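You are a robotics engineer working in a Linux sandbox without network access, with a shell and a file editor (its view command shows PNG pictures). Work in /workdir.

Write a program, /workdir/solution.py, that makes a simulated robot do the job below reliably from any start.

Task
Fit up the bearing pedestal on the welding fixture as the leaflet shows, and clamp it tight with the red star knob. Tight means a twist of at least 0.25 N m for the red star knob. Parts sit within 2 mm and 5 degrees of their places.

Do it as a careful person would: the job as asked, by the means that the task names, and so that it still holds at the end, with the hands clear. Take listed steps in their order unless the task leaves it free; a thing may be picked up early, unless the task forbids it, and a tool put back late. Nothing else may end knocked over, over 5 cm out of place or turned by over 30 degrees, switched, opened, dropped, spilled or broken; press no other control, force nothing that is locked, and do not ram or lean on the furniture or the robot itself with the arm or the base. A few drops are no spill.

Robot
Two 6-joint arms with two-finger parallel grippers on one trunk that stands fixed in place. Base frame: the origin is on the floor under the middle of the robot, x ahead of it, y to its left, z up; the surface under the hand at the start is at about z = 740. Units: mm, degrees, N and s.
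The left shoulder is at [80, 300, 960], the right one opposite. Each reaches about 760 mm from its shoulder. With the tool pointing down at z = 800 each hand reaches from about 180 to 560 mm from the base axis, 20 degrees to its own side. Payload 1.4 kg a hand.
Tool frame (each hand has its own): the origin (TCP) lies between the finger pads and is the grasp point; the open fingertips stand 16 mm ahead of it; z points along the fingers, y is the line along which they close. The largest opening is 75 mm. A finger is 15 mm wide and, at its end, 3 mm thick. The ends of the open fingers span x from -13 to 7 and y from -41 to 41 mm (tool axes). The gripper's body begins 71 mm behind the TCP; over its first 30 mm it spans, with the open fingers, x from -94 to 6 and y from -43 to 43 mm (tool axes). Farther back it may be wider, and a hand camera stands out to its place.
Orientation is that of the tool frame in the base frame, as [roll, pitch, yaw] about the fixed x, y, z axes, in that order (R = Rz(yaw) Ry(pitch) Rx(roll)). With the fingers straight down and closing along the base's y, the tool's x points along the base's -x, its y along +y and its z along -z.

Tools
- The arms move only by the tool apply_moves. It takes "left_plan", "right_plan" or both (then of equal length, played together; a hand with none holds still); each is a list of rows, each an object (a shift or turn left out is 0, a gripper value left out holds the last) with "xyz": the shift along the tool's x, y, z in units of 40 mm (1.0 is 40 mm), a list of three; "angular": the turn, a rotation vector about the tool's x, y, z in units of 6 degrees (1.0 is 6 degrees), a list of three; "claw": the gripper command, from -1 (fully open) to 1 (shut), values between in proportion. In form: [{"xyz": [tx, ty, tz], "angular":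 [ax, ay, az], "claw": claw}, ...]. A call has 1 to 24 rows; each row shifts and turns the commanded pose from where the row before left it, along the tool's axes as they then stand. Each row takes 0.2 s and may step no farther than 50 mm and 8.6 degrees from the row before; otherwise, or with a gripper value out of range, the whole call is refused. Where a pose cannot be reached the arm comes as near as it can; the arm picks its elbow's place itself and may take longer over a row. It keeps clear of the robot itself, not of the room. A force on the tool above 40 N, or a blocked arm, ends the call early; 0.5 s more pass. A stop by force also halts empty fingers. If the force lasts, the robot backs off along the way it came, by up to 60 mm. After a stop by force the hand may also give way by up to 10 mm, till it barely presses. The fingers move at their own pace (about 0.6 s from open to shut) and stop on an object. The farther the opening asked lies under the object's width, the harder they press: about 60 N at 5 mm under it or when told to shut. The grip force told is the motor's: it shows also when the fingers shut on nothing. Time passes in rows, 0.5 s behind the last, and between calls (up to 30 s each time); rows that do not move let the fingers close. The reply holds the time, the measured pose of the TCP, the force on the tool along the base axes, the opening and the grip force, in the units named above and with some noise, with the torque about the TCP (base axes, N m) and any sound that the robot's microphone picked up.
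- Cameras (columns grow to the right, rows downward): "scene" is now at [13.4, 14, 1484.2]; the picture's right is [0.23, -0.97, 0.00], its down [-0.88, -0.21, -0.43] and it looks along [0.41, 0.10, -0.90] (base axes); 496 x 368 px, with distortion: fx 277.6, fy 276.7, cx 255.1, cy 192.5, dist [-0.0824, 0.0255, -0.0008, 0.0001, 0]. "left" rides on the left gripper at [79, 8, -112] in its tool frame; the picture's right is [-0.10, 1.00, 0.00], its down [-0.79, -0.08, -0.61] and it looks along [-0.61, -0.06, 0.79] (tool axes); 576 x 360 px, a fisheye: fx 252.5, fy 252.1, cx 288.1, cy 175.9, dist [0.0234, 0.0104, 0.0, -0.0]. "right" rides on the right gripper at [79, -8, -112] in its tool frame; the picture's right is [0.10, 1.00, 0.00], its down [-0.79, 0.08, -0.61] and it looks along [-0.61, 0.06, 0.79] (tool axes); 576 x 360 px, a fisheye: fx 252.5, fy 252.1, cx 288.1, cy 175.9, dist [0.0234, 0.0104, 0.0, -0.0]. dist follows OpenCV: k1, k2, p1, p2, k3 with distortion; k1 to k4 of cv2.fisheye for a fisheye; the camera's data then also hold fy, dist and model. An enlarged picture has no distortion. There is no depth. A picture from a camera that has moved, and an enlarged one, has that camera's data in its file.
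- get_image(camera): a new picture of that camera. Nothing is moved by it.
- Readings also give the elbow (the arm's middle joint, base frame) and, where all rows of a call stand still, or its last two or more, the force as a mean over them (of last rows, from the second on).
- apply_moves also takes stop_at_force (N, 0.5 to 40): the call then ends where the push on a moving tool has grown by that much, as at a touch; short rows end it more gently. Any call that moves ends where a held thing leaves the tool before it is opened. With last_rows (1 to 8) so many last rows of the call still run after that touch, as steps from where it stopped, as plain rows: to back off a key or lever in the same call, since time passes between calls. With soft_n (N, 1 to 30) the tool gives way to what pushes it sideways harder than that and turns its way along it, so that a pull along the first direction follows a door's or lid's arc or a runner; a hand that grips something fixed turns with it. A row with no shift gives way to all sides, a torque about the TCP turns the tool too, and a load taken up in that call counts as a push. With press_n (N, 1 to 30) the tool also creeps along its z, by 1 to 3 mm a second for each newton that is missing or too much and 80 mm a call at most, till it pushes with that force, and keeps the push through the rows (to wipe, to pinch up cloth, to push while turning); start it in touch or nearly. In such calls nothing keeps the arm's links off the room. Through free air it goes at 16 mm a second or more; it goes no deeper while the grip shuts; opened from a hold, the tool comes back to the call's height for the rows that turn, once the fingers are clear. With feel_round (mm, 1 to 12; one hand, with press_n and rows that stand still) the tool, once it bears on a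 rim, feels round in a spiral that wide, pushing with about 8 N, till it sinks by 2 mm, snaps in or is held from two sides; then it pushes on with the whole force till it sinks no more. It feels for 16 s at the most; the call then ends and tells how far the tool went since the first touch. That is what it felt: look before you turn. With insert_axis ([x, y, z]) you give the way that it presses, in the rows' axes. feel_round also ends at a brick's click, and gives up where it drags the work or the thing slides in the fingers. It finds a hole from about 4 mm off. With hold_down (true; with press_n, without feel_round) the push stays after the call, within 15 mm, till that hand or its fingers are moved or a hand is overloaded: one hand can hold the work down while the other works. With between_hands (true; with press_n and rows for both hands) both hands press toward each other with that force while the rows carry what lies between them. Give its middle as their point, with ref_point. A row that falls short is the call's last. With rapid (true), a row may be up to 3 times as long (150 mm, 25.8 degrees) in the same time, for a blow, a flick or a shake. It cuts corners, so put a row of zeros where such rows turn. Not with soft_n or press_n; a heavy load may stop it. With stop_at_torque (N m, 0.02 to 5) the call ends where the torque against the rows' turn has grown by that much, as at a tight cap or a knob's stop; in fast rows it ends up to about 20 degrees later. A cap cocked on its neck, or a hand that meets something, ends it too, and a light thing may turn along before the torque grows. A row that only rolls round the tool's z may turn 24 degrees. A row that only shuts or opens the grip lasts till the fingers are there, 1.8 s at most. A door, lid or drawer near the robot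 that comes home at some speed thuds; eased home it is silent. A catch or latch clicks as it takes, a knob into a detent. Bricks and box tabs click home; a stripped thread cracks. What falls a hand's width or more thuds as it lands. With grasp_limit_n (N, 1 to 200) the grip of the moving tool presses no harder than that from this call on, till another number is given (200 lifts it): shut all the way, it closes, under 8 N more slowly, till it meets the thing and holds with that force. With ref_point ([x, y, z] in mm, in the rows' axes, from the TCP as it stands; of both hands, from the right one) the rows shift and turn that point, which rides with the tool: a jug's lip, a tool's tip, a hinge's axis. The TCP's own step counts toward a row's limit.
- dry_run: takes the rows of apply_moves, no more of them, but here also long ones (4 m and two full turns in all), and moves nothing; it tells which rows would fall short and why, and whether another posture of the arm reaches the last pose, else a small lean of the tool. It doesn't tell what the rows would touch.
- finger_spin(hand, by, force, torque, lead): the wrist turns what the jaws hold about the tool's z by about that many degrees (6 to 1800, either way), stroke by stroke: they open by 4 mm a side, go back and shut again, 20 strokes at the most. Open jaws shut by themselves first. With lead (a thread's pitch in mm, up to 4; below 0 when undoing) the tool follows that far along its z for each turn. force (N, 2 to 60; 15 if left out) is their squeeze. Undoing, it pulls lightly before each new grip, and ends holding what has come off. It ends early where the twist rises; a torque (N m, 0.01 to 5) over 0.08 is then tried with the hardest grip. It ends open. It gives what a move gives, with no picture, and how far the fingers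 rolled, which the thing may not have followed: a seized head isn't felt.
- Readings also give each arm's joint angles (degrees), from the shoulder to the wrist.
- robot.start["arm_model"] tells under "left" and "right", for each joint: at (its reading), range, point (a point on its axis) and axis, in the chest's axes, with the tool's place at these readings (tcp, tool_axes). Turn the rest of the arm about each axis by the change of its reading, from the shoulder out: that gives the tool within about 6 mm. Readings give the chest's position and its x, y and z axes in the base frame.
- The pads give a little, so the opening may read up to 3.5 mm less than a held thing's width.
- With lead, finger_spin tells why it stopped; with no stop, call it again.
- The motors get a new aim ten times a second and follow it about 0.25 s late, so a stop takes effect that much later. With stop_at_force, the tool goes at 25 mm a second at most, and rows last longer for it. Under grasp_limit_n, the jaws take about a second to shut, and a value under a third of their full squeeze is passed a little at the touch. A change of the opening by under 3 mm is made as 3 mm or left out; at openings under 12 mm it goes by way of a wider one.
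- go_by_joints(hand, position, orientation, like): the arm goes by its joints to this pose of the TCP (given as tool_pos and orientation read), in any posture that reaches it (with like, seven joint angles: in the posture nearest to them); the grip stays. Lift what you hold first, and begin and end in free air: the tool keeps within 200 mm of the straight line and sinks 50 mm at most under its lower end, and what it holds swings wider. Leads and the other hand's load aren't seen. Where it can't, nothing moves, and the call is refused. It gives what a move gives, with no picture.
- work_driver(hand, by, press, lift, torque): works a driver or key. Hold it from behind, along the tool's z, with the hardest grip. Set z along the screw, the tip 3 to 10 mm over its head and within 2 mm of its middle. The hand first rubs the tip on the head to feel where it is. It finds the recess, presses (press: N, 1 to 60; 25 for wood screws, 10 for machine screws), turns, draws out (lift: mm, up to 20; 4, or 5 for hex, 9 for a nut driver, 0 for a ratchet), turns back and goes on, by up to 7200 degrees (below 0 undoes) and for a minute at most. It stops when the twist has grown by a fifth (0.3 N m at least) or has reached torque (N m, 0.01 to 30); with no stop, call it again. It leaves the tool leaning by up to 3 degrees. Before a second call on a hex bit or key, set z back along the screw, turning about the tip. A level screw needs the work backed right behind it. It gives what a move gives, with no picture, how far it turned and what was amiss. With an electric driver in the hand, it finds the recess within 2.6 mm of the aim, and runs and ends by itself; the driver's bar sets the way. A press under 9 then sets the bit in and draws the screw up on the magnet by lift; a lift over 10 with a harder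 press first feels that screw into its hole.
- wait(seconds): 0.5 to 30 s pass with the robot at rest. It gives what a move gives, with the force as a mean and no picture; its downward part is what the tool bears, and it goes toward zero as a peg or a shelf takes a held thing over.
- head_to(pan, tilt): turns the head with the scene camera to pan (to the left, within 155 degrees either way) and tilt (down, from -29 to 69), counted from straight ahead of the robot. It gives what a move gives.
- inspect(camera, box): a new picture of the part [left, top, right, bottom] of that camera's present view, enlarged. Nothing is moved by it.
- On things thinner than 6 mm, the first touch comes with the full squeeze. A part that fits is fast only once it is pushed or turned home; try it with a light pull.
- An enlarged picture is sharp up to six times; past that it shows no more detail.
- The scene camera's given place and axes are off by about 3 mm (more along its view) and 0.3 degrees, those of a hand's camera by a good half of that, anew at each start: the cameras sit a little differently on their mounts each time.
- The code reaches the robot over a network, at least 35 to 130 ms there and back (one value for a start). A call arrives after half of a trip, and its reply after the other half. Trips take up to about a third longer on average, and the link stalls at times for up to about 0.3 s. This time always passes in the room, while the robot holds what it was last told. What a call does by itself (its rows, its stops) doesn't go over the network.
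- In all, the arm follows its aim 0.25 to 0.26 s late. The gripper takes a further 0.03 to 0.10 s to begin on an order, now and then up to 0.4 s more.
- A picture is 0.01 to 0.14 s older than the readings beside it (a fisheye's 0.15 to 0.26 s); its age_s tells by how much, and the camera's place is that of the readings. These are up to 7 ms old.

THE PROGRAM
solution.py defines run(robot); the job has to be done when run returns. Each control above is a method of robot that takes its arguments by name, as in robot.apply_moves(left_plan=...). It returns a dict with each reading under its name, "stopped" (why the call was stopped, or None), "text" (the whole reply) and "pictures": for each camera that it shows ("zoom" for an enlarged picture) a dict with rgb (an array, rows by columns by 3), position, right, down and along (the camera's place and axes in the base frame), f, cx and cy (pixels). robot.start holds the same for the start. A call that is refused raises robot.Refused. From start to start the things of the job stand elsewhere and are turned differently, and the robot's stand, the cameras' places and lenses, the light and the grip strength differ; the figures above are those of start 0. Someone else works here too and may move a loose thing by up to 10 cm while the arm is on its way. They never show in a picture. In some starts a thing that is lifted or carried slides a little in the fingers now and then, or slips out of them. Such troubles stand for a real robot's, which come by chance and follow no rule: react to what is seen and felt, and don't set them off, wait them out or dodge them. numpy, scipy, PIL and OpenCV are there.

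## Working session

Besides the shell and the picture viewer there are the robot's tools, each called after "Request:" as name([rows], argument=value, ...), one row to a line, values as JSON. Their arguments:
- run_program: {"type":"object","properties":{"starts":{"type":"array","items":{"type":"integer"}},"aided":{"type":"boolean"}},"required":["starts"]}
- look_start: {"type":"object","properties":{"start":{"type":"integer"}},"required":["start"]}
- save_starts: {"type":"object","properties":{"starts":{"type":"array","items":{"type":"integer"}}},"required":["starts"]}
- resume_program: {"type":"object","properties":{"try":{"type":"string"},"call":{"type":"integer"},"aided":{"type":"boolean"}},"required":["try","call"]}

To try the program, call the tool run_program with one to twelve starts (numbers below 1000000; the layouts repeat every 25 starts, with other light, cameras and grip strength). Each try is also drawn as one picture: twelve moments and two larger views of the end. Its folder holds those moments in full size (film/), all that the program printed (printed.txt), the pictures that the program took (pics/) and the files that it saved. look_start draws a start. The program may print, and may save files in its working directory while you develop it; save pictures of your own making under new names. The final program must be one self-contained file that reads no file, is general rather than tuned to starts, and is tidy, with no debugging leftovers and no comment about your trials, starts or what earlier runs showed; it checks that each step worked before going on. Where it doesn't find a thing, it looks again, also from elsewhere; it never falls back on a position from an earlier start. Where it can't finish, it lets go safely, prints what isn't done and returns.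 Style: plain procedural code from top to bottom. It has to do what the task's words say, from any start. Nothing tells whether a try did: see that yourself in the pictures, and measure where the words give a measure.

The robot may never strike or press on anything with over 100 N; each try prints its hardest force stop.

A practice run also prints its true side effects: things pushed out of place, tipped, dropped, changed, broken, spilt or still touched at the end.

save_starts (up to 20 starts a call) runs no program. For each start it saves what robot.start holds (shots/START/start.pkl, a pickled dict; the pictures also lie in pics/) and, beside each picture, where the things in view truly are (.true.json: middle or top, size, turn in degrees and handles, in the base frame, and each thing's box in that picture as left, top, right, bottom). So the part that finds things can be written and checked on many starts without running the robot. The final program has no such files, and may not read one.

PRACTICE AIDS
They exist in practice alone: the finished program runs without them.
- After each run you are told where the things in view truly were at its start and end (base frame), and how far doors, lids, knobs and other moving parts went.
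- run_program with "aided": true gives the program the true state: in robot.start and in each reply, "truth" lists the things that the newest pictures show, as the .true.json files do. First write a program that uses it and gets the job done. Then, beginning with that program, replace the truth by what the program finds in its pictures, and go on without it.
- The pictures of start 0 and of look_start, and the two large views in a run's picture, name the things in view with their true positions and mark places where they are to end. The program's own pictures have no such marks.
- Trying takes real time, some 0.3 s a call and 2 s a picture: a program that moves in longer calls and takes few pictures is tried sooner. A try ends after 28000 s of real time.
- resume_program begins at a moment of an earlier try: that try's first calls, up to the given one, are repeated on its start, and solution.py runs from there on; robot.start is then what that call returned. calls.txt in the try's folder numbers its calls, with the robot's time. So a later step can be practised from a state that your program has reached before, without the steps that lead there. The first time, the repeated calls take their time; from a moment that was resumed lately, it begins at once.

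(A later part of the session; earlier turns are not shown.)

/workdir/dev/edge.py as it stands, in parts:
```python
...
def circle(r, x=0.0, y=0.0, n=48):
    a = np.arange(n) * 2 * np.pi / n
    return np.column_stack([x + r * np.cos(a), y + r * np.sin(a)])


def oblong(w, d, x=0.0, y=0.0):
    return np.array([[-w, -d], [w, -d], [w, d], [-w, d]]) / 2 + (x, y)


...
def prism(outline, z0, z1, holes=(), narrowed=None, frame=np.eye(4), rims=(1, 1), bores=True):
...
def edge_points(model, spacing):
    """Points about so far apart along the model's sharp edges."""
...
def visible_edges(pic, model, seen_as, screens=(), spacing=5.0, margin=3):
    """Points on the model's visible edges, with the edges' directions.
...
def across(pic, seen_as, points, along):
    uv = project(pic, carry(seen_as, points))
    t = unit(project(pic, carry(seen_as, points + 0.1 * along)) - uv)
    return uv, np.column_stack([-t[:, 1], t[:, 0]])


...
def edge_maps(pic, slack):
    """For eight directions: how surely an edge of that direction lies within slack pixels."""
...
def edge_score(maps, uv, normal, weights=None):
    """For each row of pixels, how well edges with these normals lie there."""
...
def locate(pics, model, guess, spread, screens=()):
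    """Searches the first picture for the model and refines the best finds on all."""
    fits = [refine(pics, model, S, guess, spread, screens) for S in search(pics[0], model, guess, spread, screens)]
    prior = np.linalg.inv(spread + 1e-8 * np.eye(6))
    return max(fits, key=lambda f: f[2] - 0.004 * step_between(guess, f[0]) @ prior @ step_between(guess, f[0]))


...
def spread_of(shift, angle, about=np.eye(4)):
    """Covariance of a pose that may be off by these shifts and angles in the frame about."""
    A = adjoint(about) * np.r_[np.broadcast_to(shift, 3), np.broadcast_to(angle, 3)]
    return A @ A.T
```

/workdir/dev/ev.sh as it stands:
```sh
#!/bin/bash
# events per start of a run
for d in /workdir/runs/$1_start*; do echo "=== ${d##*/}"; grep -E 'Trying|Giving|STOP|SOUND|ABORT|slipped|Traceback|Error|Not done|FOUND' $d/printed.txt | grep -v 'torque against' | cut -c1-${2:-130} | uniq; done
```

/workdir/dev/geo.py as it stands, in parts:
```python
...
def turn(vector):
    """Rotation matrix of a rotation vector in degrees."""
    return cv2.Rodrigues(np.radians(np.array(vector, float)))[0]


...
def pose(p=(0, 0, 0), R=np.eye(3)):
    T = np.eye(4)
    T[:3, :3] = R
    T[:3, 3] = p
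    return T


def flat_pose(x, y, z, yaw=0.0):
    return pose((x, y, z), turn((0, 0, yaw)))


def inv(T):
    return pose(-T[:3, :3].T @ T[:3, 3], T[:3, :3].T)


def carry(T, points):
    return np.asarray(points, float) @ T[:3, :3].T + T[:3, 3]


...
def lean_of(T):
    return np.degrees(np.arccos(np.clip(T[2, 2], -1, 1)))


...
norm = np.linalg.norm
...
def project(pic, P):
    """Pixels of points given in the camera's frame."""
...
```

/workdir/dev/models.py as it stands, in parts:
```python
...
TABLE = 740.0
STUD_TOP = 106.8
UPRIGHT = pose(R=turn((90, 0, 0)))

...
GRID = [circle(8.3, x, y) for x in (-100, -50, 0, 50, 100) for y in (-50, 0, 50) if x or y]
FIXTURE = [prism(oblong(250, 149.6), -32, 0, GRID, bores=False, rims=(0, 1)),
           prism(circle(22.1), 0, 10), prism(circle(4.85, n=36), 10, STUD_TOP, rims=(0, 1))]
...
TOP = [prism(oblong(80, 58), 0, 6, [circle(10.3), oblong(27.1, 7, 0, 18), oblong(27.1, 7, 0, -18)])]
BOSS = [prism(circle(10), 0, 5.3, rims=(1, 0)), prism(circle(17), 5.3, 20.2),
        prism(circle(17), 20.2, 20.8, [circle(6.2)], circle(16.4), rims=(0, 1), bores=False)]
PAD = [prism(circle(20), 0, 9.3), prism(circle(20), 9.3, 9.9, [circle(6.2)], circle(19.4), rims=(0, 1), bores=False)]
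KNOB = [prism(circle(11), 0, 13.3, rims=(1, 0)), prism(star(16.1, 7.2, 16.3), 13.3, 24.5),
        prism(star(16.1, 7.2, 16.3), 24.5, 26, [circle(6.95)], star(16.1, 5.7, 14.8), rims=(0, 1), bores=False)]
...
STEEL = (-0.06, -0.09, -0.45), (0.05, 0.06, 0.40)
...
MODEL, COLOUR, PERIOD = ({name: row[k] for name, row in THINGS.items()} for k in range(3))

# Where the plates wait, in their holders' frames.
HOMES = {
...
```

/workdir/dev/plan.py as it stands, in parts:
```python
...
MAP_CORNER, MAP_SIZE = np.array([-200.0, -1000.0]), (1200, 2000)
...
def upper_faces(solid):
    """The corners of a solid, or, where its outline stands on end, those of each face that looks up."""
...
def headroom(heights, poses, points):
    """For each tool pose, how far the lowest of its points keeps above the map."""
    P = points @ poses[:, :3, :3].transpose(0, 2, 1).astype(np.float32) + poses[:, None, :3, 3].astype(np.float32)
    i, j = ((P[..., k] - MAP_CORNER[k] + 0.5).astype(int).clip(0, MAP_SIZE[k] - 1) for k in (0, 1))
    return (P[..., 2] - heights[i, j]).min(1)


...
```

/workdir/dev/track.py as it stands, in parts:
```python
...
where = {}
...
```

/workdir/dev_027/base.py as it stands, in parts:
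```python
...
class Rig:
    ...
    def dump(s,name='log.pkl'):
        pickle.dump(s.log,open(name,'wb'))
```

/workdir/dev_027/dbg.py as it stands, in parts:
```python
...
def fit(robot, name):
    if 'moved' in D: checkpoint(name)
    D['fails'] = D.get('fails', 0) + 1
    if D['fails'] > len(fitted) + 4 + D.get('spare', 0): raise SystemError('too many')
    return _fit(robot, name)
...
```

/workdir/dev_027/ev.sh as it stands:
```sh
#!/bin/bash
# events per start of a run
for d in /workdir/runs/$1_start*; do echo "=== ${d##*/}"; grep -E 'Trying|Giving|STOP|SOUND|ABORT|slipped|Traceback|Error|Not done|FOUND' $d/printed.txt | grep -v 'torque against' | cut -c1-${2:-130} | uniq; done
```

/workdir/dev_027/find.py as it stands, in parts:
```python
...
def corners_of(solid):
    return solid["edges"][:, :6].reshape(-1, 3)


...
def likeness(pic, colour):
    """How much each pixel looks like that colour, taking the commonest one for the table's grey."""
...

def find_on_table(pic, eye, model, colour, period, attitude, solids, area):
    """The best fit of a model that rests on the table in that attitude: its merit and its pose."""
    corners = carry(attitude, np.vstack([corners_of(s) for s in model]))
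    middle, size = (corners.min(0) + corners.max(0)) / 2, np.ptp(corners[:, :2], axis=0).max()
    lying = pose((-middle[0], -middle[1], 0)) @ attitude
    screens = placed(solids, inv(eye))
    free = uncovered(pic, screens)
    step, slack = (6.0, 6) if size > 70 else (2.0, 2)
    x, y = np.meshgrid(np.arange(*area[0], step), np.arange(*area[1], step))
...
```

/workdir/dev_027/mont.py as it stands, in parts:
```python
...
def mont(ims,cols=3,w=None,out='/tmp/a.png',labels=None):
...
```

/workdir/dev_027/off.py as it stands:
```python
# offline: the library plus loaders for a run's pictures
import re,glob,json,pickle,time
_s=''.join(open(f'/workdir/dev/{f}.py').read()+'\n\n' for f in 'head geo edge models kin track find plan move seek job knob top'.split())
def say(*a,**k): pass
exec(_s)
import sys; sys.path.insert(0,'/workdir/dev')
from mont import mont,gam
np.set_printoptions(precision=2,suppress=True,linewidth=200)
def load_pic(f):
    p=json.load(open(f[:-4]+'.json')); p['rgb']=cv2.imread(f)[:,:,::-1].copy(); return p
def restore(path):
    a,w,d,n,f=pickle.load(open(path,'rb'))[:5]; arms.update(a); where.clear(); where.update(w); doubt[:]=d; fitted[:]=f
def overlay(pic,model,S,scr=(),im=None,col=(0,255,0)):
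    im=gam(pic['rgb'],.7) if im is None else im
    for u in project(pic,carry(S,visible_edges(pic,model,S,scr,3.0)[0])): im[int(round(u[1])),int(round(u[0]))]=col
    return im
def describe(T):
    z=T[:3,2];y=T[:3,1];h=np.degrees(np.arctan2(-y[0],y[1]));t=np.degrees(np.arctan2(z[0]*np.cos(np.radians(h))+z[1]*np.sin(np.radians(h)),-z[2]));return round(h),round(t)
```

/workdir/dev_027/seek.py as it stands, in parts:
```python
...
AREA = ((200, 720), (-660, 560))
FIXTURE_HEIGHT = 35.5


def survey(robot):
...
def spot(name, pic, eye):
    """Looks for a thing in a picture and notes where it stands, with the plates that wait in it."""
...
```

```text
truly, at the start (base frame, mm): locating pin middle [295.0, -191.0, 762.0], turned 85.0 degrees; locating pin middle [460.0, -100.0, 762.0], turned 178.0 degrees; foot plate middle [424.0, 245.0, 763.0], turned -90.0 degrees; top plate middle [520.0, 246.0, 763.0], turned -90.0 degrees; side plate middle [586.0, -223.0, 774.0], turned -89.0 degrees; cross web middle [494.0, -225.0, 769.0], turned -89.0 degrees; side plate middle [632.0, -222.0, 774.0], turned -89.0 degrees; cross web middle [540.0, -224.0, 769.0], turned -89.0 degrees; turned boss middle [332.0, 215.0, 751.0], turned 113.0 degrees; copper clamp pad middle [603.0, 399.0, 745.0], turned 64.0 degrees; red star knob middle [402.0, 399.0, 753.0], turned -176.0 degrees; plate rest middle [472.0, 245.0, 750.0], turned -90.0 degrees; pin holder middle [365.0, -205.0, 751.0], turned -90.0 degrees; new tip middle [430.0, 490.0, 767.0], turned -90.0 degrees; plate holder middle [563.0, -223.0, 749.0], turned -89.0 degrees; tip holder middle [430.0, 490.0, 747.0], turned -90.0 degrees
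truly, at the end (base frame, mm): locating pin middle [310.0, -253.0, 753.0], turned -12.0 degrees; locating pin middle [460.0, -100.0, 762.0], turned 178.0 degrees; foot plate middle [433.0, 232.0, 763.0], turned -88.0 degrees; top plate middle [520.0, 246.0, 763.0], turned -90.0 degrees; side plate middle [586.0, -223.0, 774.0], turned -89.0 degrees; cross web middle [494.0, -225.0, 769.0], turned -89.0 degrees; side plate middle [632.0, -222.0, 774.0], turned -89.0 degrees; cross web middle [540.0, -224.0, 769.0], turned -89.0 degrees; turned boss middle [359.0, 218.0, 757.0], turned 88.0 degrees; copper clamp pad middle [612.0, 402.0, 745.0], turned 65.0 degrees; red star knob middle [407.0, 400.0, 753.0], turned -176.0 degrees; rusty flat bar middle [115.0, -692.0, 826.0], turned -88.0 degrees; rusty flat bar middle [43.0, -691.0, 826.0], turned -86.0 degrees; rusty flat bar middle [187.0, -689.0, 826.0], turned -88.0 degrees; rusty flat bar middle [257.0, -691.0, 826.0], turned -93.0 degrees; dull steel handle middle [177.0, -952.0, 870.0], turned -73.0 degrees
..................................................................................................................................................................................................................................................................................................................................................................................................................................................................................................................................................................................................................................................................................................................................................................................................................................................................................................................................................................................................................................................................................................................................................................................................................................................................................................................................................................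....................................................................................................................................................................................................................................................................................................................................................................................................................................................................................................................................................................................................................................................................................................................................................................................................................................................................................................................................................................................................................................................................................................................................................................................................... END 302 real 427 fitted 0

start 35: the program ran to its end; ended at 457 s after 290 calls; force stops 0; side effects: none; picture: runs/030_start35/film.png
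truly, at the start (base frame, mm): locating pin middle [432.0, -111.0, 762.0], turned 70.0 degrees; locating pin middle [649.0, -158.0, 762.0], turned 107.0 degrees; foot plate middle [426.0, 220.0, 763.0], turned -98.0 degrees; top plate middle [521.0, 206.0, 763.0], turned -98.0 degrees; side plate middle [547.0, -296.0, 774.0], turned -96.0 degrees; cross web middle [456.0, -286.0, 769.0], turned -96.0 degrees; side plate middle [593.0, -301.0, 774.0], turned -96.0 degrees; cross web middle [502.0, -291.0, 769.0], turned -96.0 degrees; turned boss middle [297.0, 204.0, 751.0], turned -172.0 degrees; copper clamp pad middle [313.0, 83.0, 745.0], turned -99.0 degrees; red star knob middle [351.0, -15.0, 753.0], turned 123.0 degrees; pin holder middle [365.0, -305.0, 751.0], turned -90.0 degrees; new tip middle [430.0, 390.0, 767.0], turned -90.0 degrees; tip holder middle [430.0, 390.0, 747.0], turned -90.0 degrees; plate rest middle [473.0, 213.0, 750.0], turned -98.0 degrees; plate holder middle [525.0, -294.0, 749.0], turned -96.0 degrees
truly, at the end (base frame, mm): 
.....................................................................................................................................................................................................................................................................................................................................................................................................................................................................................................................................................................................................................................................................................................................................................................................................................................................................................................................................................................................................................................................................................................................................................................................................................................................................................................................................................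.................................................................................................................................................................................................................................................................................................................................................................................................................................................................................................................................................................................................................................................................................................................................................................................................................................................................................................................................................................................................................................................................................................................................................................................................................... END 290 real 406 fitted 0

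start 37: the program ran to its end; ended at 440 s after 279 calls; force stops 0; side effects: none; picture: runs/030_start37/film.png
truly, at the start (base frame, mm): locating pin middle [326.0, -183.0, 762.0], turned 125.0 degrees; locating pin middle [335.0, -387.0, 762.0], turned -13.0 degrees; foot plate middle [458.0, -56.0, 763.0], turned -90.0 degrees; top plate middle [554.0, -57.0, 763.0], turned -90.0 degrees; side plate middle [517.0, -484.0, 774.0], turned -54.0 degrees; cross web middle [442.0, -539.0, 769.0], turned -54.0 degrees; side plate middle [554.0, -457.0, 774.0], turned -54.0 degrees; cross web middle [479.0, -511.0, 769.0], turned -54.0 degrees; turned boss middle [334.0, -289.0, 751.0], turned 140.0 degrees; copper clamp pad middle [334.0, -76.0, 745.0], turned 117.0 degrees; red star knob middle [580.0, -180.0, 753.0], turned 120.0 degrees; burnt tip middle [380.0, 340.0, 869.0], turned -90.0 degrees; gas nozzle middle [380.0, 340.0, 856.0], turned -90.0 degrees; new tip middle [380.0, 190.0, 767.0], turned -90.0 degrees; tip holder middle [380.0, 190.0, 747.0], turned -90.0 degrees; pin holder middle [315.0, -505.0, 751.0], turned -90.0 degrees
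truly, at the end (base frame, mm): locating pin middle [316.0, -120.0, 752.0], turned 139.0 degrees; locating pin middle [335.0, -387.0, 762.0], turned -13.0 degrees; foot plate middle [465.0, -55.0, 763.0], turned -90.0 degrees; top plate middle [554.0, -57.0, 763.0], turned -90.0 degrees; side plate middle [517.0, -484.0, 774.0], turned -54.0 degrees; cross web middle [416.0, -561.0, 755.0], turned -54.0 degrees; side plate middle [554.0, -457.0, 774.0], turned -54.0 degrees; cross web middle [480.0, -511.0, 769.0], turned -54.0 degrees; turned boss middle [333.0, -280.0, 751.0], turned 103.0 degrees; copper clamp pad middle [335.0, -74.0, 745.0], turned 116.0 degrees; red star knob middle [646.0, -155.0, 764.0], turned 109.0 degrees; pin holder middle [315.0, -505.0, 751.0], turned -90.0 degrees; rusty flat bar middle [137.0, -989.0, 826.0], turned -88.0 degrees; rusty flat bar middle [65.0, -992.0, 826.0], turned -88.0 degrees; rusty flat bar middle [-7.0, -991.0, 826.0], turned -86.0 degrees; rusty flat bar middle [207.0, -991.0, 826.0], turned -93.0 degrees
.......................................................................................................................................................................................................................................................................................................................................................................................................................................................................................................................................................................................................................................................................................................................................................................................................................................................................................................................................................................................................................................................................................................................................................................................................................................................................................................................................................................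.................................................................................................................................................................................................................................................................................................................................................................................................................................................................................................................................................................................................................................................................................................................................................................................................................................................................................................................................................................................................................................................................................................................................................................................................. END 279 real 388 fitted 0
```

```bash
cd /workdir
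python3 - <<'P'
import pickle,glob,sys,numpy as np,cv2
sys.path.insert(0,'dev');from mont import mont,gam
rows={}
for f in sorted(glob.glob('runs/028_start20/case_*.pkl')+glob.glob('runs/030*/case_*.pkl')):
    c=pickle.load(open(f,'rb'));t=c['true'];k=[w for w in('pin','foot','top','side','web','boss','knob','pad') if w in c['name']][0]
    rows.setdefault(k,[]).append((f.split('start')[1][:2],c))
for k,v in rows.items():
    print(k,' '.join(f"{s}:h{c['height']},d{np.hypot(*(np.array(c['true']['centre'][:2])-c['near'][:2])):.0f},z{c['true']['centre'][2]:.0f},t{c['true']['tilt']}" if c['true'] else s+':none' for s,c in v))
ims=[];lab=[]
for k in('side','web','foot'):
    for s,c in rows[k]:
        if c['views'] and 'zoom' in c['views'][-1] and (k!='foot' or len(ims)<15): ims.append(gam(c['views'][-1]['zoom']['rgb'][::-1,::-1],.7));lab.append(k+s)
mont(ims,5,w=300,labels=lab)
ims=[];lab=[]
for k in('boss','knob','pin'):
    for s,c in rows[k]:
        if c['views'] and 'zoom' in c['views'][-1] and (c['true']['tilt'] or k=='pin') and len(ims)<20: ims.append(gam(c['views'][-1]['zoom']['rgb'][::-1,::-1],.7));lab.append(k+s)
mont(ims,5,w=300,labels=lab,out='/tmp/b.png')
P
bash dev/ev.sh 030 | grep -v FOUND | grep -v 'Not done' | cut -c1-150
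```

```text
boss 20:h59,d5,z751,t0 21:h129,d3,z751,t0 22:h115,d19,z757,t90 23:h59,d9,z751,t0 26:h73,d12,z751,t0 27:h101,d86,z751,t180 28:h73,d26,z757,t90 33:h115,d28,z757,t90 35:h73,d3,z751,t0 37:h73,d11,z751,t0
side 20:h87,d25,z775,t55 22:h129,d7,z788,t0 23:h129,d49,z753,t111 33:h115,d6,z774,t0
foot 20:h129,d3,z763,t0 21:h101,d24,z763,t0 22:h115,d6,z763,t0 23:h59,d5,z763,t0 24:h101,d9,z763,t0 26:h87,d2,z763,t0 27:h87,d16,z763,t0 33:h129,d18,z763,t0 35:h73,d9,z763,t0 37:h129,d2,z763,t0
knob 20:h115,d112,z753,t0 21:h87,d96,z761,t90 22:h87,d32,z757,t51 23:h59,d21,z757,t45 24:h59,d100,z753,t180 26:h101,d6,z753,t0 27:none 28:h129,d8,z753,t0 33:h101,d5,z753,t0 35:none
pad 20:h73,d5,z745,t0 22:h129,d14,z745,t0 23:h101,d6,z745,t0 24:h59,d4,z745,t0 26:h73,d1,z745,t0 27:none 28:h129,d17,z745,t0 33:h73,d7,z745,t0 35:none 37:h59,d5,z745,t0
pin 20:h115,d43,z752,t90 21:h59,d202,z753,t75 22:h129,d38,z753,t75 23:h101,d36,z753,t75 24:h129,d38,z753,t75 26:h59,d63,z752,t89 27:h87,d44,z752,t90 28:h59,d3,z762,t0 33:h115,d65,z753,t75 35:h101,d26,z753,t75 37:h73,d62,z752,t90
web 21:h73,d69,z743,t90 24:h59,d35,z754,t118 26:h87,d35,z755,t122 27:h59,d22,z762,t90 28:h73,d2,z783,t0 35:h59,d15,z762,t90 37:h59,d34,z755,t121
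top 28:h129,d3,z763,t0
=== 030_start21
[186] SOUND ['heard: thud']
Trying: harness pad the pad is not where it was
=== 030_start22
[54] SOUND ['heard: thud']
[95] SOUND ['heard: thud']
[143] SOUND ['heard: thud']
[282] SOUND ['heard: thud']
=== 030_start23
[145] SOUND ['heard: thud']
[274] SOUND ['heard: thud']
=== 030_start24
[53] SOUND ['heard: thud']
[98] SOUND ['heard: thud']
Trying: harness boss the boss is not where it was
=== 030_start26
=== 030_start27
[195] SOUND ['heard: thud']
[238] SOUND ['heard: thud']
[278] SOUND ['heard: thud']
=== 030_start28
[97] SOUND ['heard: thud']
[236] SOUND ['heard: thud']
[280] SOUND ['heard: thud']
=== 030_start33
[56] SOUND ['heard: thud']
[100] SOUND ['heard: thud']
[146] SOUND ['heard: thud']
[192] SOUND ['heard: thud']
[235] SOUND ['heard: thud']
=== 030_start35
[55] SOUND ['heard: thud']
[230] SOUND ['heard: thud']
=== 030_start37
[97] SOUND ['heard: thud']
[232] SOUND ['heard: thud']
[234] STOP stopped in row 22 (right hand): the arm was blocked; the commanded pose is now the measured one
Trying: harness knob the right arm was stopped on its way
```

View /tmp/a.png

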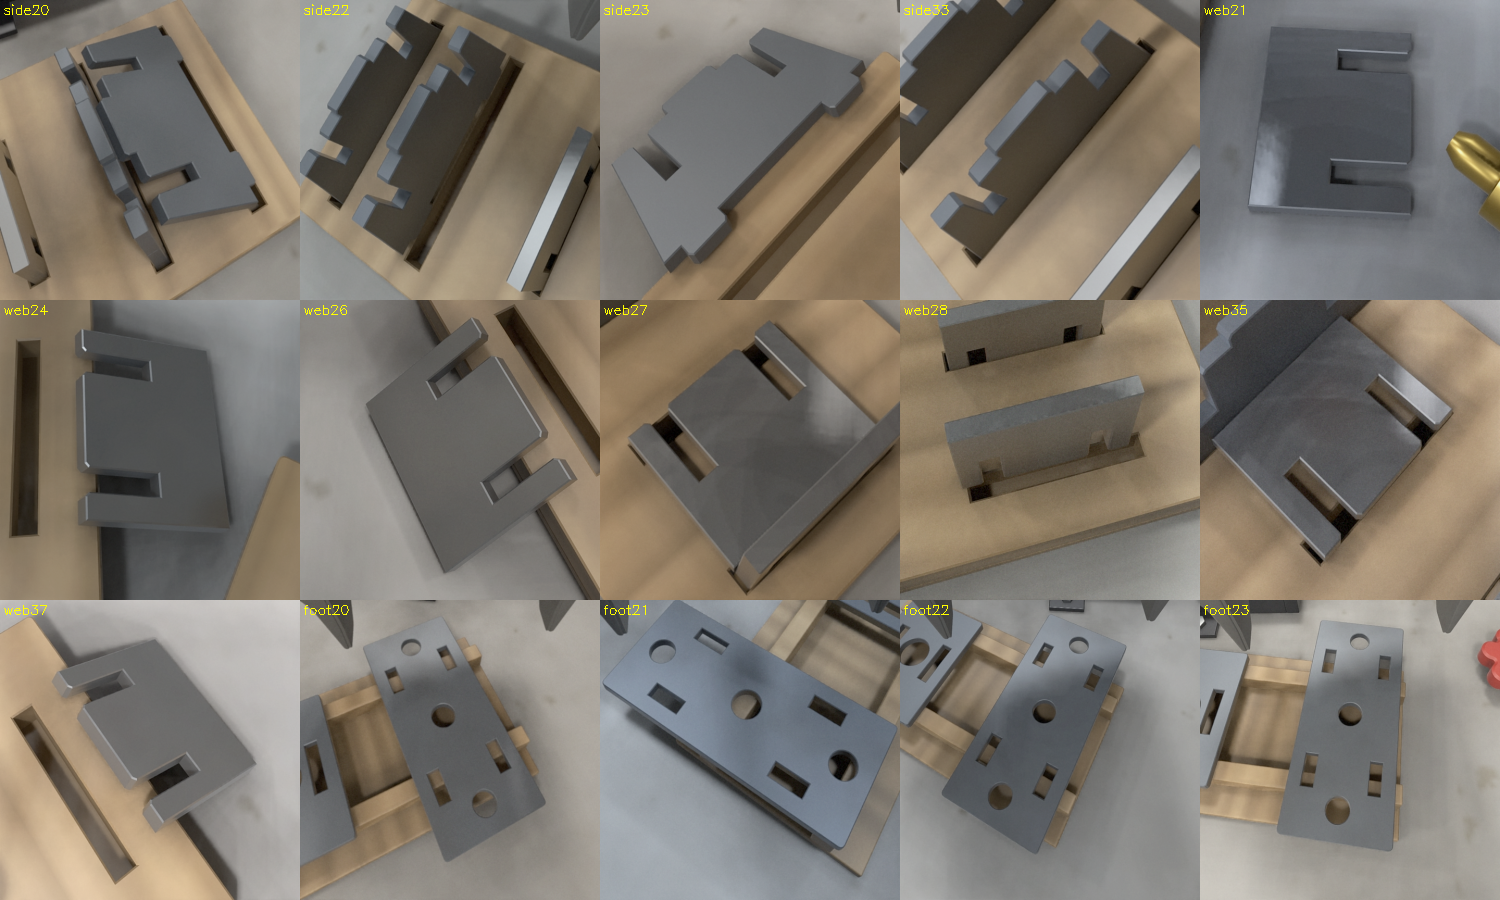

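View /tmp/b.png

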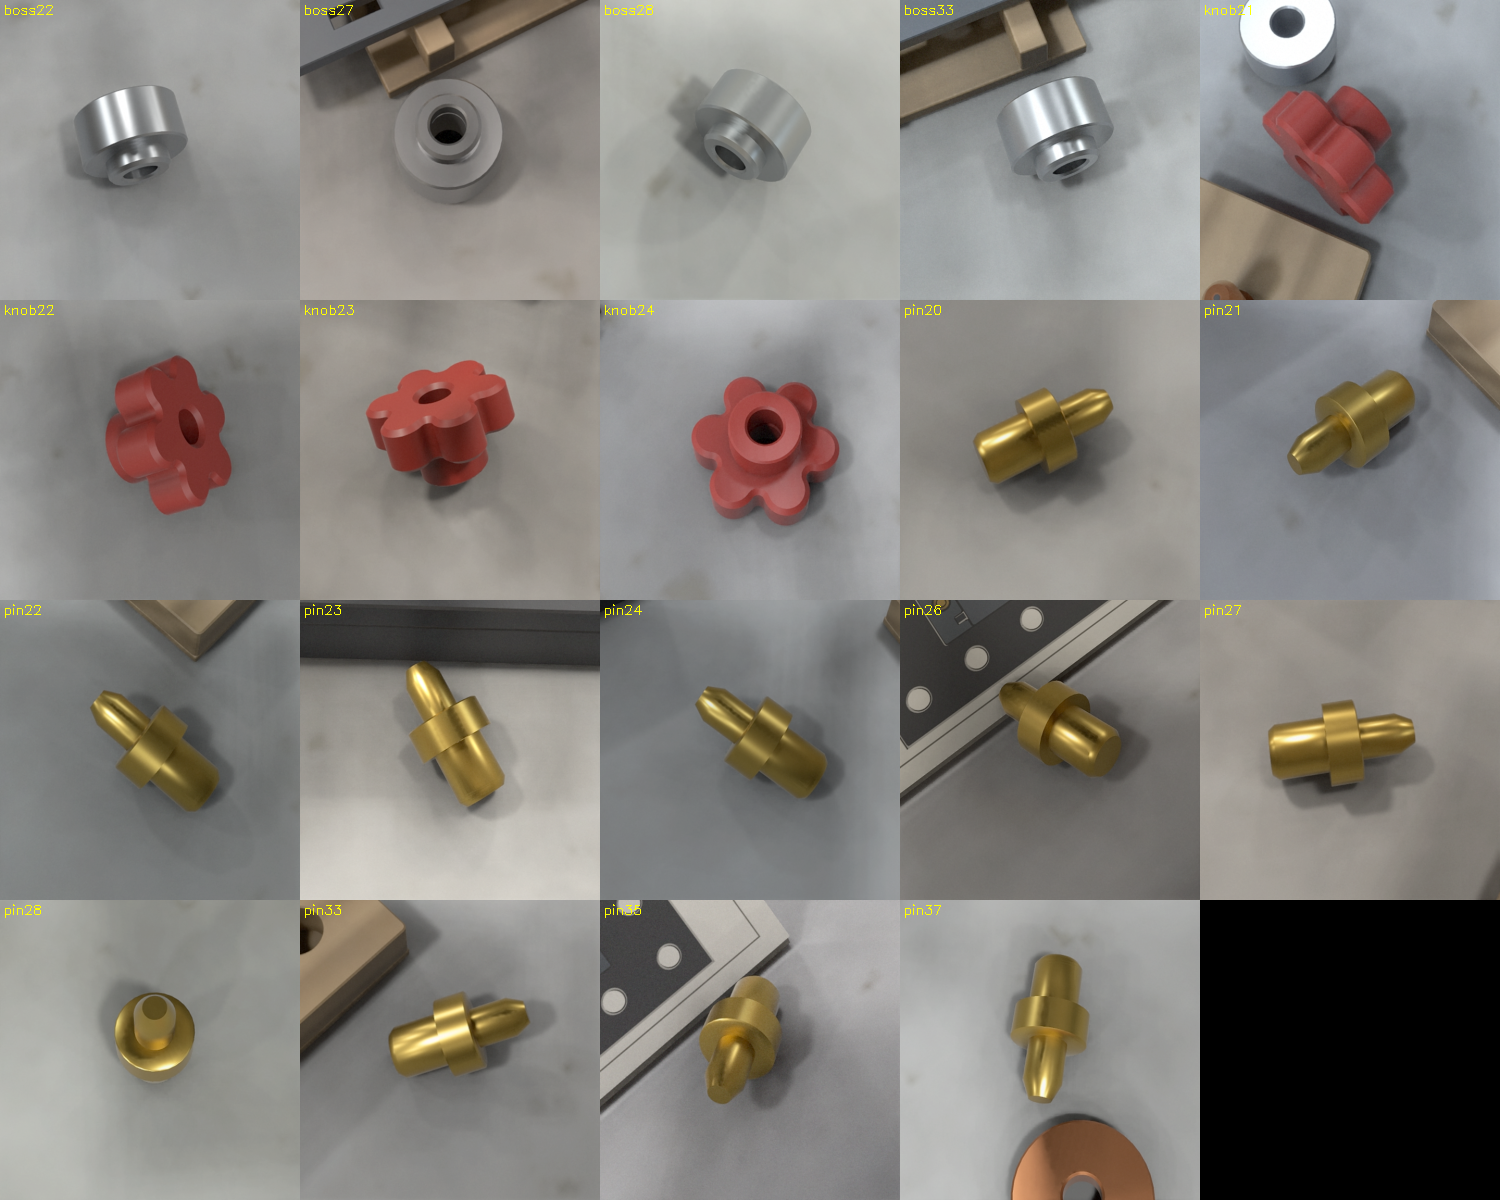

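```bash
cd /workdir; python3 - <<'P'
import cv2,sys,glob,pickle,numpy as np
sys.path.insert(0,'dev');from mont import mont,gam
ims=[]
for s in (27,35): 
    fs=sorted(glob.glob(f'runs/030_start{s}/film/*.png')); ims+=[cv2.imread(f)[:,:,::-1] for f in (fs[7],fs[-1])]
    ims.append(pickle.load(open(f'runs/030_start{s}/case_knob.pkl','rb'))['survey'][0]['rgb'])
mont(ims,3,w=500)
for c,k,kw,r in pickle.load(open('runs/030_start37/trace.pkl','rb')):
    if 228<=c<=236: print(c,k,len(kw.get('right_plan',[])),r['right_tool_pos'],r['right_orientation'],r['right_ft_force'],r['right_joint angles'],r['stopped'])
P
grep FOUND runs/030_start27/printed.txt | cut -c1-200; python3 -c "
import pickle
c=pickle.load(open('/workdir/runs/030_start27/case_knob.pkl','rb'));print(c['things'])" | cut -c1-600
```

```text
228 apply_moves 3 [582.8, -183.7, 755.4] [-176.5, 19.9, -175.9] [2.0, 1.6, -0.4] [13.9, 64.4, 0.0, 57.2, 39.3, 96.7, 9.2] None
229 apply_moves 13 [582.5, -181.9, 798.8] [-176.4, 19.7, -175.7] [1.8, 0.4, -3.6] [14.1, 61.1, 0.0, 53.6, 46.5, 96.8, 9.3] None
232 apply_moves 8 [586.5, -177.6, 880.5] [-176.4, 18.6, -175.7] [2.1, 1.1, -2.2] [14.4, 68.0, 0.0, 21.2, 73.1, 96.8, 9.7] None
233 wait 0 [588.5, -177.0, 885.3] [-176.5, 19.3, -175.7] [5.1, 1.2, -0.6] [14.4, 67.8, 0.0, 20.6, 73.2, 96.8, 9.6] None
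234 apply_moves 22 [357.0, -584.9, 958.3] [-176.5, 11.1, 132.2] [-3.6, 2.5, -2.4] [-42.6, 31.5, 0.0, 68.3, 69.4, 94.4, 5.1] stopped in row 22 (right hand): the arm was blocked; the commanded pose is now the measured one
235 apply_moves 13 [358.4, -585.3, 1005.2] [-176.6, 11.9, 132.2] [-7.5, 5.0, -3.6] [-42.5, 33.3, 0.0, 54.7, 80.5, 94.5, 5.2] None
236 apply_moves 3 [359.4, -584.5, 1005.2] [-176.5, 11.9, 132.4] [-4.5, 3.7, -2.7] [-42.3, 33.4, 0.0, 54.6, 80.5, 94.5, 5.2] None
[67] FOUND first pin 87 [ 335.77 -109.54  750.  ] {'name': 'locating pin', 'centre': [366.0, -141.0, 752.0], 'size': [24.0, 24.0, 44.0], 'yaw': 42.0, 'tilt': 90, 'foot_top_z': [737.0, 767.0]}
[118] FOUND foot plate 87 [455.11 273.07 750.  ] {'name': 'foot plate', 'centre': [451.0, 289.0, 763.0], 'size': [128.0, 58.0, 6.0], 'yaw': -71.0, 'tilt': 0, 'foot_top_z': [760.0, 766.0]}
[163] FOUND first web 59 [ 500.56 -266.99  750.  ] {'name': 'cross web', 'centre': [479.0, -263.0, 762.0], 'size': [58.0, 6.0, 48.0], 'yaw': -96.0, 'tilt': 90, 'foot_top_z': [759.0, 765.0]}
[207] FOUND boss 101 [307.17 247.9  750.  ] {'name': 'turned boss', 'centre': [383.0, 289.0, 751.0], 'size': [34.0, 34.0, 22.0], 'yaw': 18.0, 'tilt': 180, 'foot_top_z': [740.0, 761.0]}
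[251] FOUND knob 129 [624.2  -84.93 750.  ] None
[291] FOUND pad 129 [615.87 116.5  750.  ] None
[]
```

View /tmp/a.png

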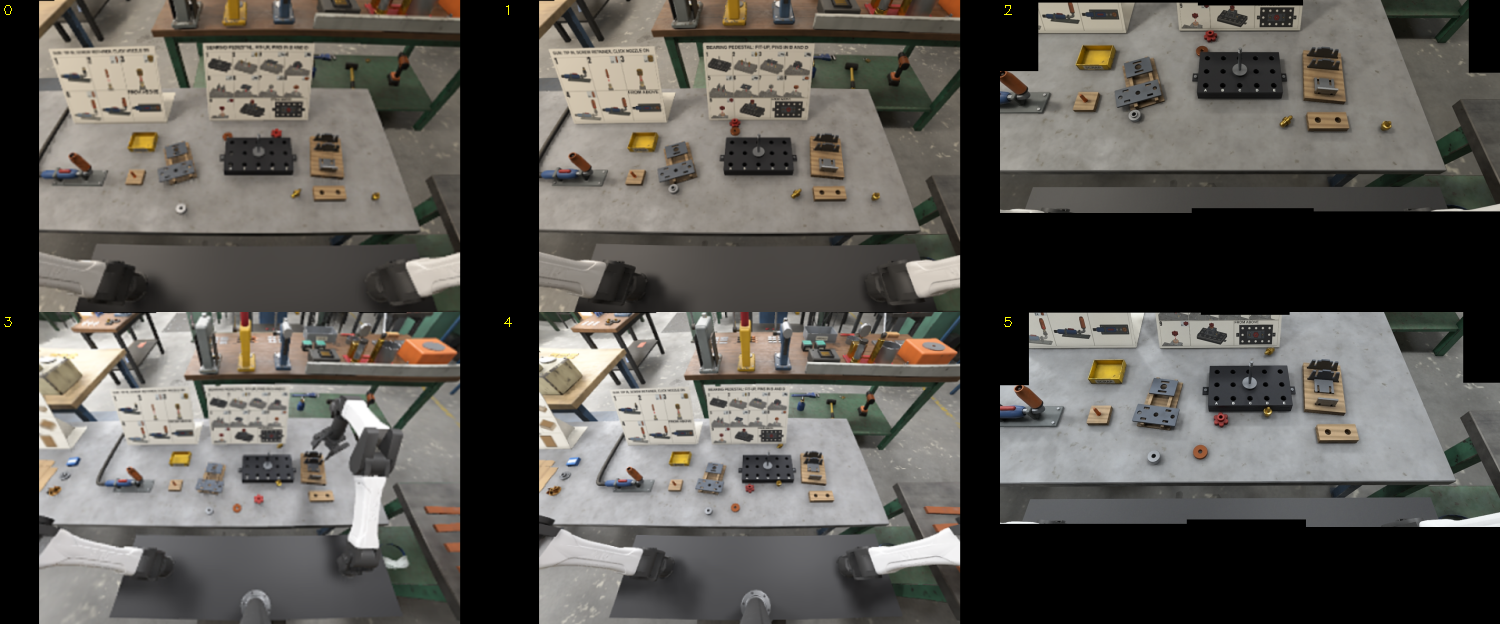

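```bash
cd /workdir/dev; python3 - <<'P'
def sub(f,a,b,n=1):
    s=open(f).read(); assert s.count(a)>=1,(f,a); open(f,'w').write(s.replace(a,b) if n==0 else s.replace(a,b,n))
sub('models.py','FIXTURE = [prism(oblong(250, 149.6), -32, 0,','FIXTURE = [prism(oblong(250, 149.6), -FIXTURE_HEIGHT, 0,')
sub('models.py','STUD_TOP = 106.8\n','FIXTURE_HEIGHT = 35.5\nSTUD_TOP = 106.8\n')
sub('seek.py','FIXTURE_HEIGHT = 35.5\n','')
sub('models.py','BOSS = [prism(circle(10), 0, 5.3, rims=(1, 0)),','BOSS = [prism(circle(10), 0, 5.3, [circle(6.2)], rims=(1, 0)),')
sub('models.py','KNOB = [prism(circle(11), 0, 13.3, rims=(1, 0)),','KNOB = [prism(circle(11), 0, 13.3, [circle(6.2)], rims=(1, 0)),')
sub('models.py','''# Where the plates wait''','''# The ways in which each part can lie on a level top, upright first, and those in which a plate can lean on something.
FLAT, ROLLED, TURNED_OVER = np.eye(4), pose(R=turn((90, 0, 0))), pose(R=turn((180, 0, 0)))
PIN_ATTITUDES = [pose(R=turn((angle, 0, 0))) for angle in (0, 75, 90, 115)]
ATTITUDES = {
    "first pin": PIN_ATTITUDES, "second pin": PIN_ATTITUDES, "foot plate": [FLAT], "top plate": [FLAT],
    "first side plate": [FLAT, ROLLED], "second side plate": [FLAT, ROLLED], "first web": [FLAT, ROLLED],
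    "second web": [FLAT, ROLLED], "boss": [FLAT, ROLLED, TURNED_OVER], "pad": [FLAT, ROLLED],
    "knob": [FLAT, pose(R=turn((51, 0, 0))), pose(R=turn((45, 0, 0)) @ turn((0, 0, 30))), ROLLED, TURNED_OVER],
}
LEANS = [pose(R=turn(angle * np.r_[axis, 0])) for axis in circle(1, n=8) for angle in (12, 25, 40, 55, 72)]

# Where the plates wait''')
s=open('find.py').read()
a=s.index('def find_on_table')
s=s[:a]+'''def height_at(heights, P):
    i, j = ((P[..., k] - MAP_CORNER[k] + 0.5).astype(int).clip(0, MAP_SIZE[k] - 1) for k in (0, 1))
    return heights[i, j]


def centred(model, attitude):
    """The model's pose in that attitude with its middle over the origin and its lowest point at height 0."""
    corners = np.vstack([corners_of(solid) for solid in model])
    x, y, _ = carry(attitude, (corners.min(0) + corners.max(0)) / 2)
    return pose((-x, -y, -carry(attitude, corners)[:, 2].min())) @ attitude


def settled(points, spots, heights, slack):
    """Lets a body down on the map at each spot. Gives the places where it is then borne on all sides of its middle."""
    gaps = points[:, 2] - height_at(heights, spots[:, None] + points[:, :2])
    level = np.maximum(-gaps.min(1), TABLE)
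    borne = (gaps + level[:, None] < slack).astype(np.float32) @ (points[:, :2] @ circle(1, n=8).T > -4).astype(np.float32)
    return np.column_stack([spots, level])[borne.all(1)]


def likely_spots(pic, eye, colour, size, step, area, heights, free):
    """The places in an area where the picture shows edges or that colour."""
    x, y = np.meshgrid(np.arange(*area[0], step), np.arange(*area[1], step))
    P = np.dstack([x, y, x])
    P[..., 2] = height_at(heights, P) + 10
    at = project(pic, carry(inv(eye), P)).astype(np.float32)
    signs = (likeness(pic, colour) + 0.5 * edge_maps(pic, 3).max(0).clip(0)) * free
    patch = cv2.GaussianBlur(cv2.remap(signs.astype(np.float32), at, None, cv2.INTER_LINEAR), (0, 0), size / step / 5).ravel()
    best = np.argsort(-patch)[:4000]
    return P.reshape(-1, 3)[best[patch[best] > 0.02], :2]


def find(pic, eye, model, colour, period, attitudes, area, heights, screens, free):
    """Fits of a model that rests on the map within an area, the best first: each with its merit and its pose."""
    size = np.ptp(np.vstack([corners_of(solid) for solid in model]), axis=0).max()
    step = np.clip(size / 22, 2, 6)
    spots = likely_spots(pic, eye, colour, size, step, area, heights, free)
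    maps, tint = edge_maps(pic, round(step)) * free, cv2.GaussianBlur(likeness(pic, colour) * free, (0, 0), size / 6)
    span = norm(eye[:3, 3] - (*np.mean(area, 1), TABLE)) * size / 100
    guesses, body = [], edge_points(model, size / 12)
    for attitude in attitudes:
        level, found = abs(attitude[2, 2]) > 0.999, []
        for yaw in np.arange(0, max(period, 1) if level else 360, np.degrees(2.5 * step / size)):
            lying = flat_pose(0, 0, 0, yaw) @ centred(model, attitude)
            places = settled(carry(lying, body), spots, heights, size / 14)
            districts = np.round((places[:, :2] - np.mean(area, 1)) / span) @ (100, 1)
            for here in (places[districts == district] for district in np.unique(districts)):
                seen_as = inv(eye) @ pose(here.mean(0)) @ lying
                points, along = (a[::len(a) // 70 + 1] for a in visible_edges(pic, model, seen_as, (), size / 25, -999)[:2])
                P = carry(seen_as, points) + ((here - here.mean(0)) @ eye[:3, :3])[:, None]
                at = project(pic, P)
                u, v = at.mean(1).astype(int).clip(0, np.array(tint.shape[::-1]) - 1).T
                score = edge_score(maps, at, across(pic, seen_as, points, along)[1]) + 0.15 * tint[v, u]
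                found.append((score.max(), tint[v, u][score.argmax()], pose(here[score.argmax()]) @ lying))
        guesses += sorted(found, key=lambda guess: -guess[0])[:5 if len(attitudes) < 9 else 2]
    fits = []
    for _, strength, T in sorted(guesses, key=lambda guess: -guess[0])[:25]:
        tilt = 0.3 if len(attitudes) == 1 else 5
        spread = spread_of((step, step, 1 + tilt / 4), (tilt, tilt, 4), pose(np.mean(body, 0), T[:3, :3].T))
        seen_as, _, share = locate([pic], model, inv(eye) @ T, spread, screens)
        fits.append((share + 0.5 * min(strength, 0.3), eye @ seen_as))
    return sorted(fits, key=lambda fit: -fit[0])
'''
open('find.py','w').write(s)
sub('plan.py','''    i, j = ((P[..., k] - MAP_CORNER[k] + 0.5).astype(int).clip(0, MAP_SIZE[k] - 1) for k in (0, 1))
    return (P[..., 2] - heights[i, j]).min(1)''','''    return (P[..., 2] - height_at(heights, P)).min(1)''')
P
cat > /tmp/f.py <<'P'
exec(open('/workdir/dev/off.py').read())
def mid(name):
    c=np.vstack([corners_of(s) for s in MODEL[name]]);return (c.min(0)+c.max(0))/2
def ground():
    heights=np.full(MAP_SIZE,TABLE,np.float32)
    for P in sorted((f for s in solids_except() for f in upper_faces(s)),key=lambda P:P[:,2].max()):
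        cv2.fillConvexPoly(heights,cv2.convexHull(np.round(P[:,:2]-MAP_CORNER).astype(np.int32)[:,::-1].copy()),float(P[:,2].max()))
    return cv2.erode(heights,np.ones((3,3)))
files=sorted(glob.glob('/workdir/runs/028_start20/case_*.pkl')+glob.glob('/workdir/runs/030*/case_*.pkl'))
files=[f for f in files if any(w in f for w in sys.argv[1].split(','))]
ims=[];lab=[]
for f in files:
    c=pickle.load(open(f,'rb'));name=c['name'];t=c['true']
    if not t or not c['views']: continue
    where.clear();where.update(c['where']);out=f"{f.split('start')[1][:2]} {name[-9:]:9} t{t['tilt']:3}:"
    for v in c['views']:
        t0=time.time();eye=v['eye'];pic=v['raw'];x,y=v['spot'][:2]
        if max(abs(t['centre'][0]-x),abs(t['centre'][1]-y))>90: continue
        att=ATTITUDES[name]+([L@ATTITUDES[name][-1] for L in LEANS] if COLOUR[name]==STEEL else [])
        fits=find(pic,eye,MODEL[name],COLOUR[name],PERIOD[name],att,((x-90,x+90),(y-90,y+90)),ground(),v['screens'],np.ones(pic['rgb'].shape[:2],np.uint8))
        ok=[norm(carry(T,mid(name))-t['centre'])<11 and abs(lean_of(T)-t['tilt'])<14 for m,T in fits]
        r=ok.index(True) if True in ok else -1
        out+=f" | rank {r} {fits[r][0]:.2f} false {max([m for (m,T),o in zip(fits,ok) if not o]+[0]):.2f}"
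        Z=[]
        for m,T in fits[:12]:
            if norm(carry(T,mid(name))-t['centre'])<25:
                S,_,sh=locate([v['zoom'],pic],MODEL[name],inv(eye)@T,spread_of((1.5,1.5,2),4,pose(mid(name),T[:3,:3].T)),v['screens']);Z.append((sh,eye@S))
        Z.sort(key=lambda z:-z[0])
        if Z:
            T=Z[0][1];out+=f" Z {Z[0][0]:.2f} t{lean_of(T):.0f} dz{carry(T,mid(name))[2]-t['centre'][2]:.0f} other {max([s for s,U in Z if abs(lean_of(U)-lean_of(T))>25]+[0]):.2f} {time.time()-t0:.0f}s"
            ims.append(overlay(v['zoom'],MODEL[name],inv(eye)@T,v['screens'])[::-1,::-1]);lab.append(out[:12])
    print(out,flush=True)
pickle.dump((ims,lab),open('/tmp/ov_%s.pkl'%sys.argv[1][:3],'wb'))
P
(OMP_NUM_THREADS=1 python3 /tmp/f.py pin,boss,knob,pad > /tmp/f1.txt 2>&1 &  OMP_NUM_THREADS=1 python3 /tmp/f.py side,web > /tmp/f2.txt 2>&1; wait); sort -k2,2 -s /tmp/f1.txt; cat /tmp/f2.txt
```

```text
Still running in the background as job /tmp/bash_jobs.1000/55d17b00fa5d (pid 7025).
```

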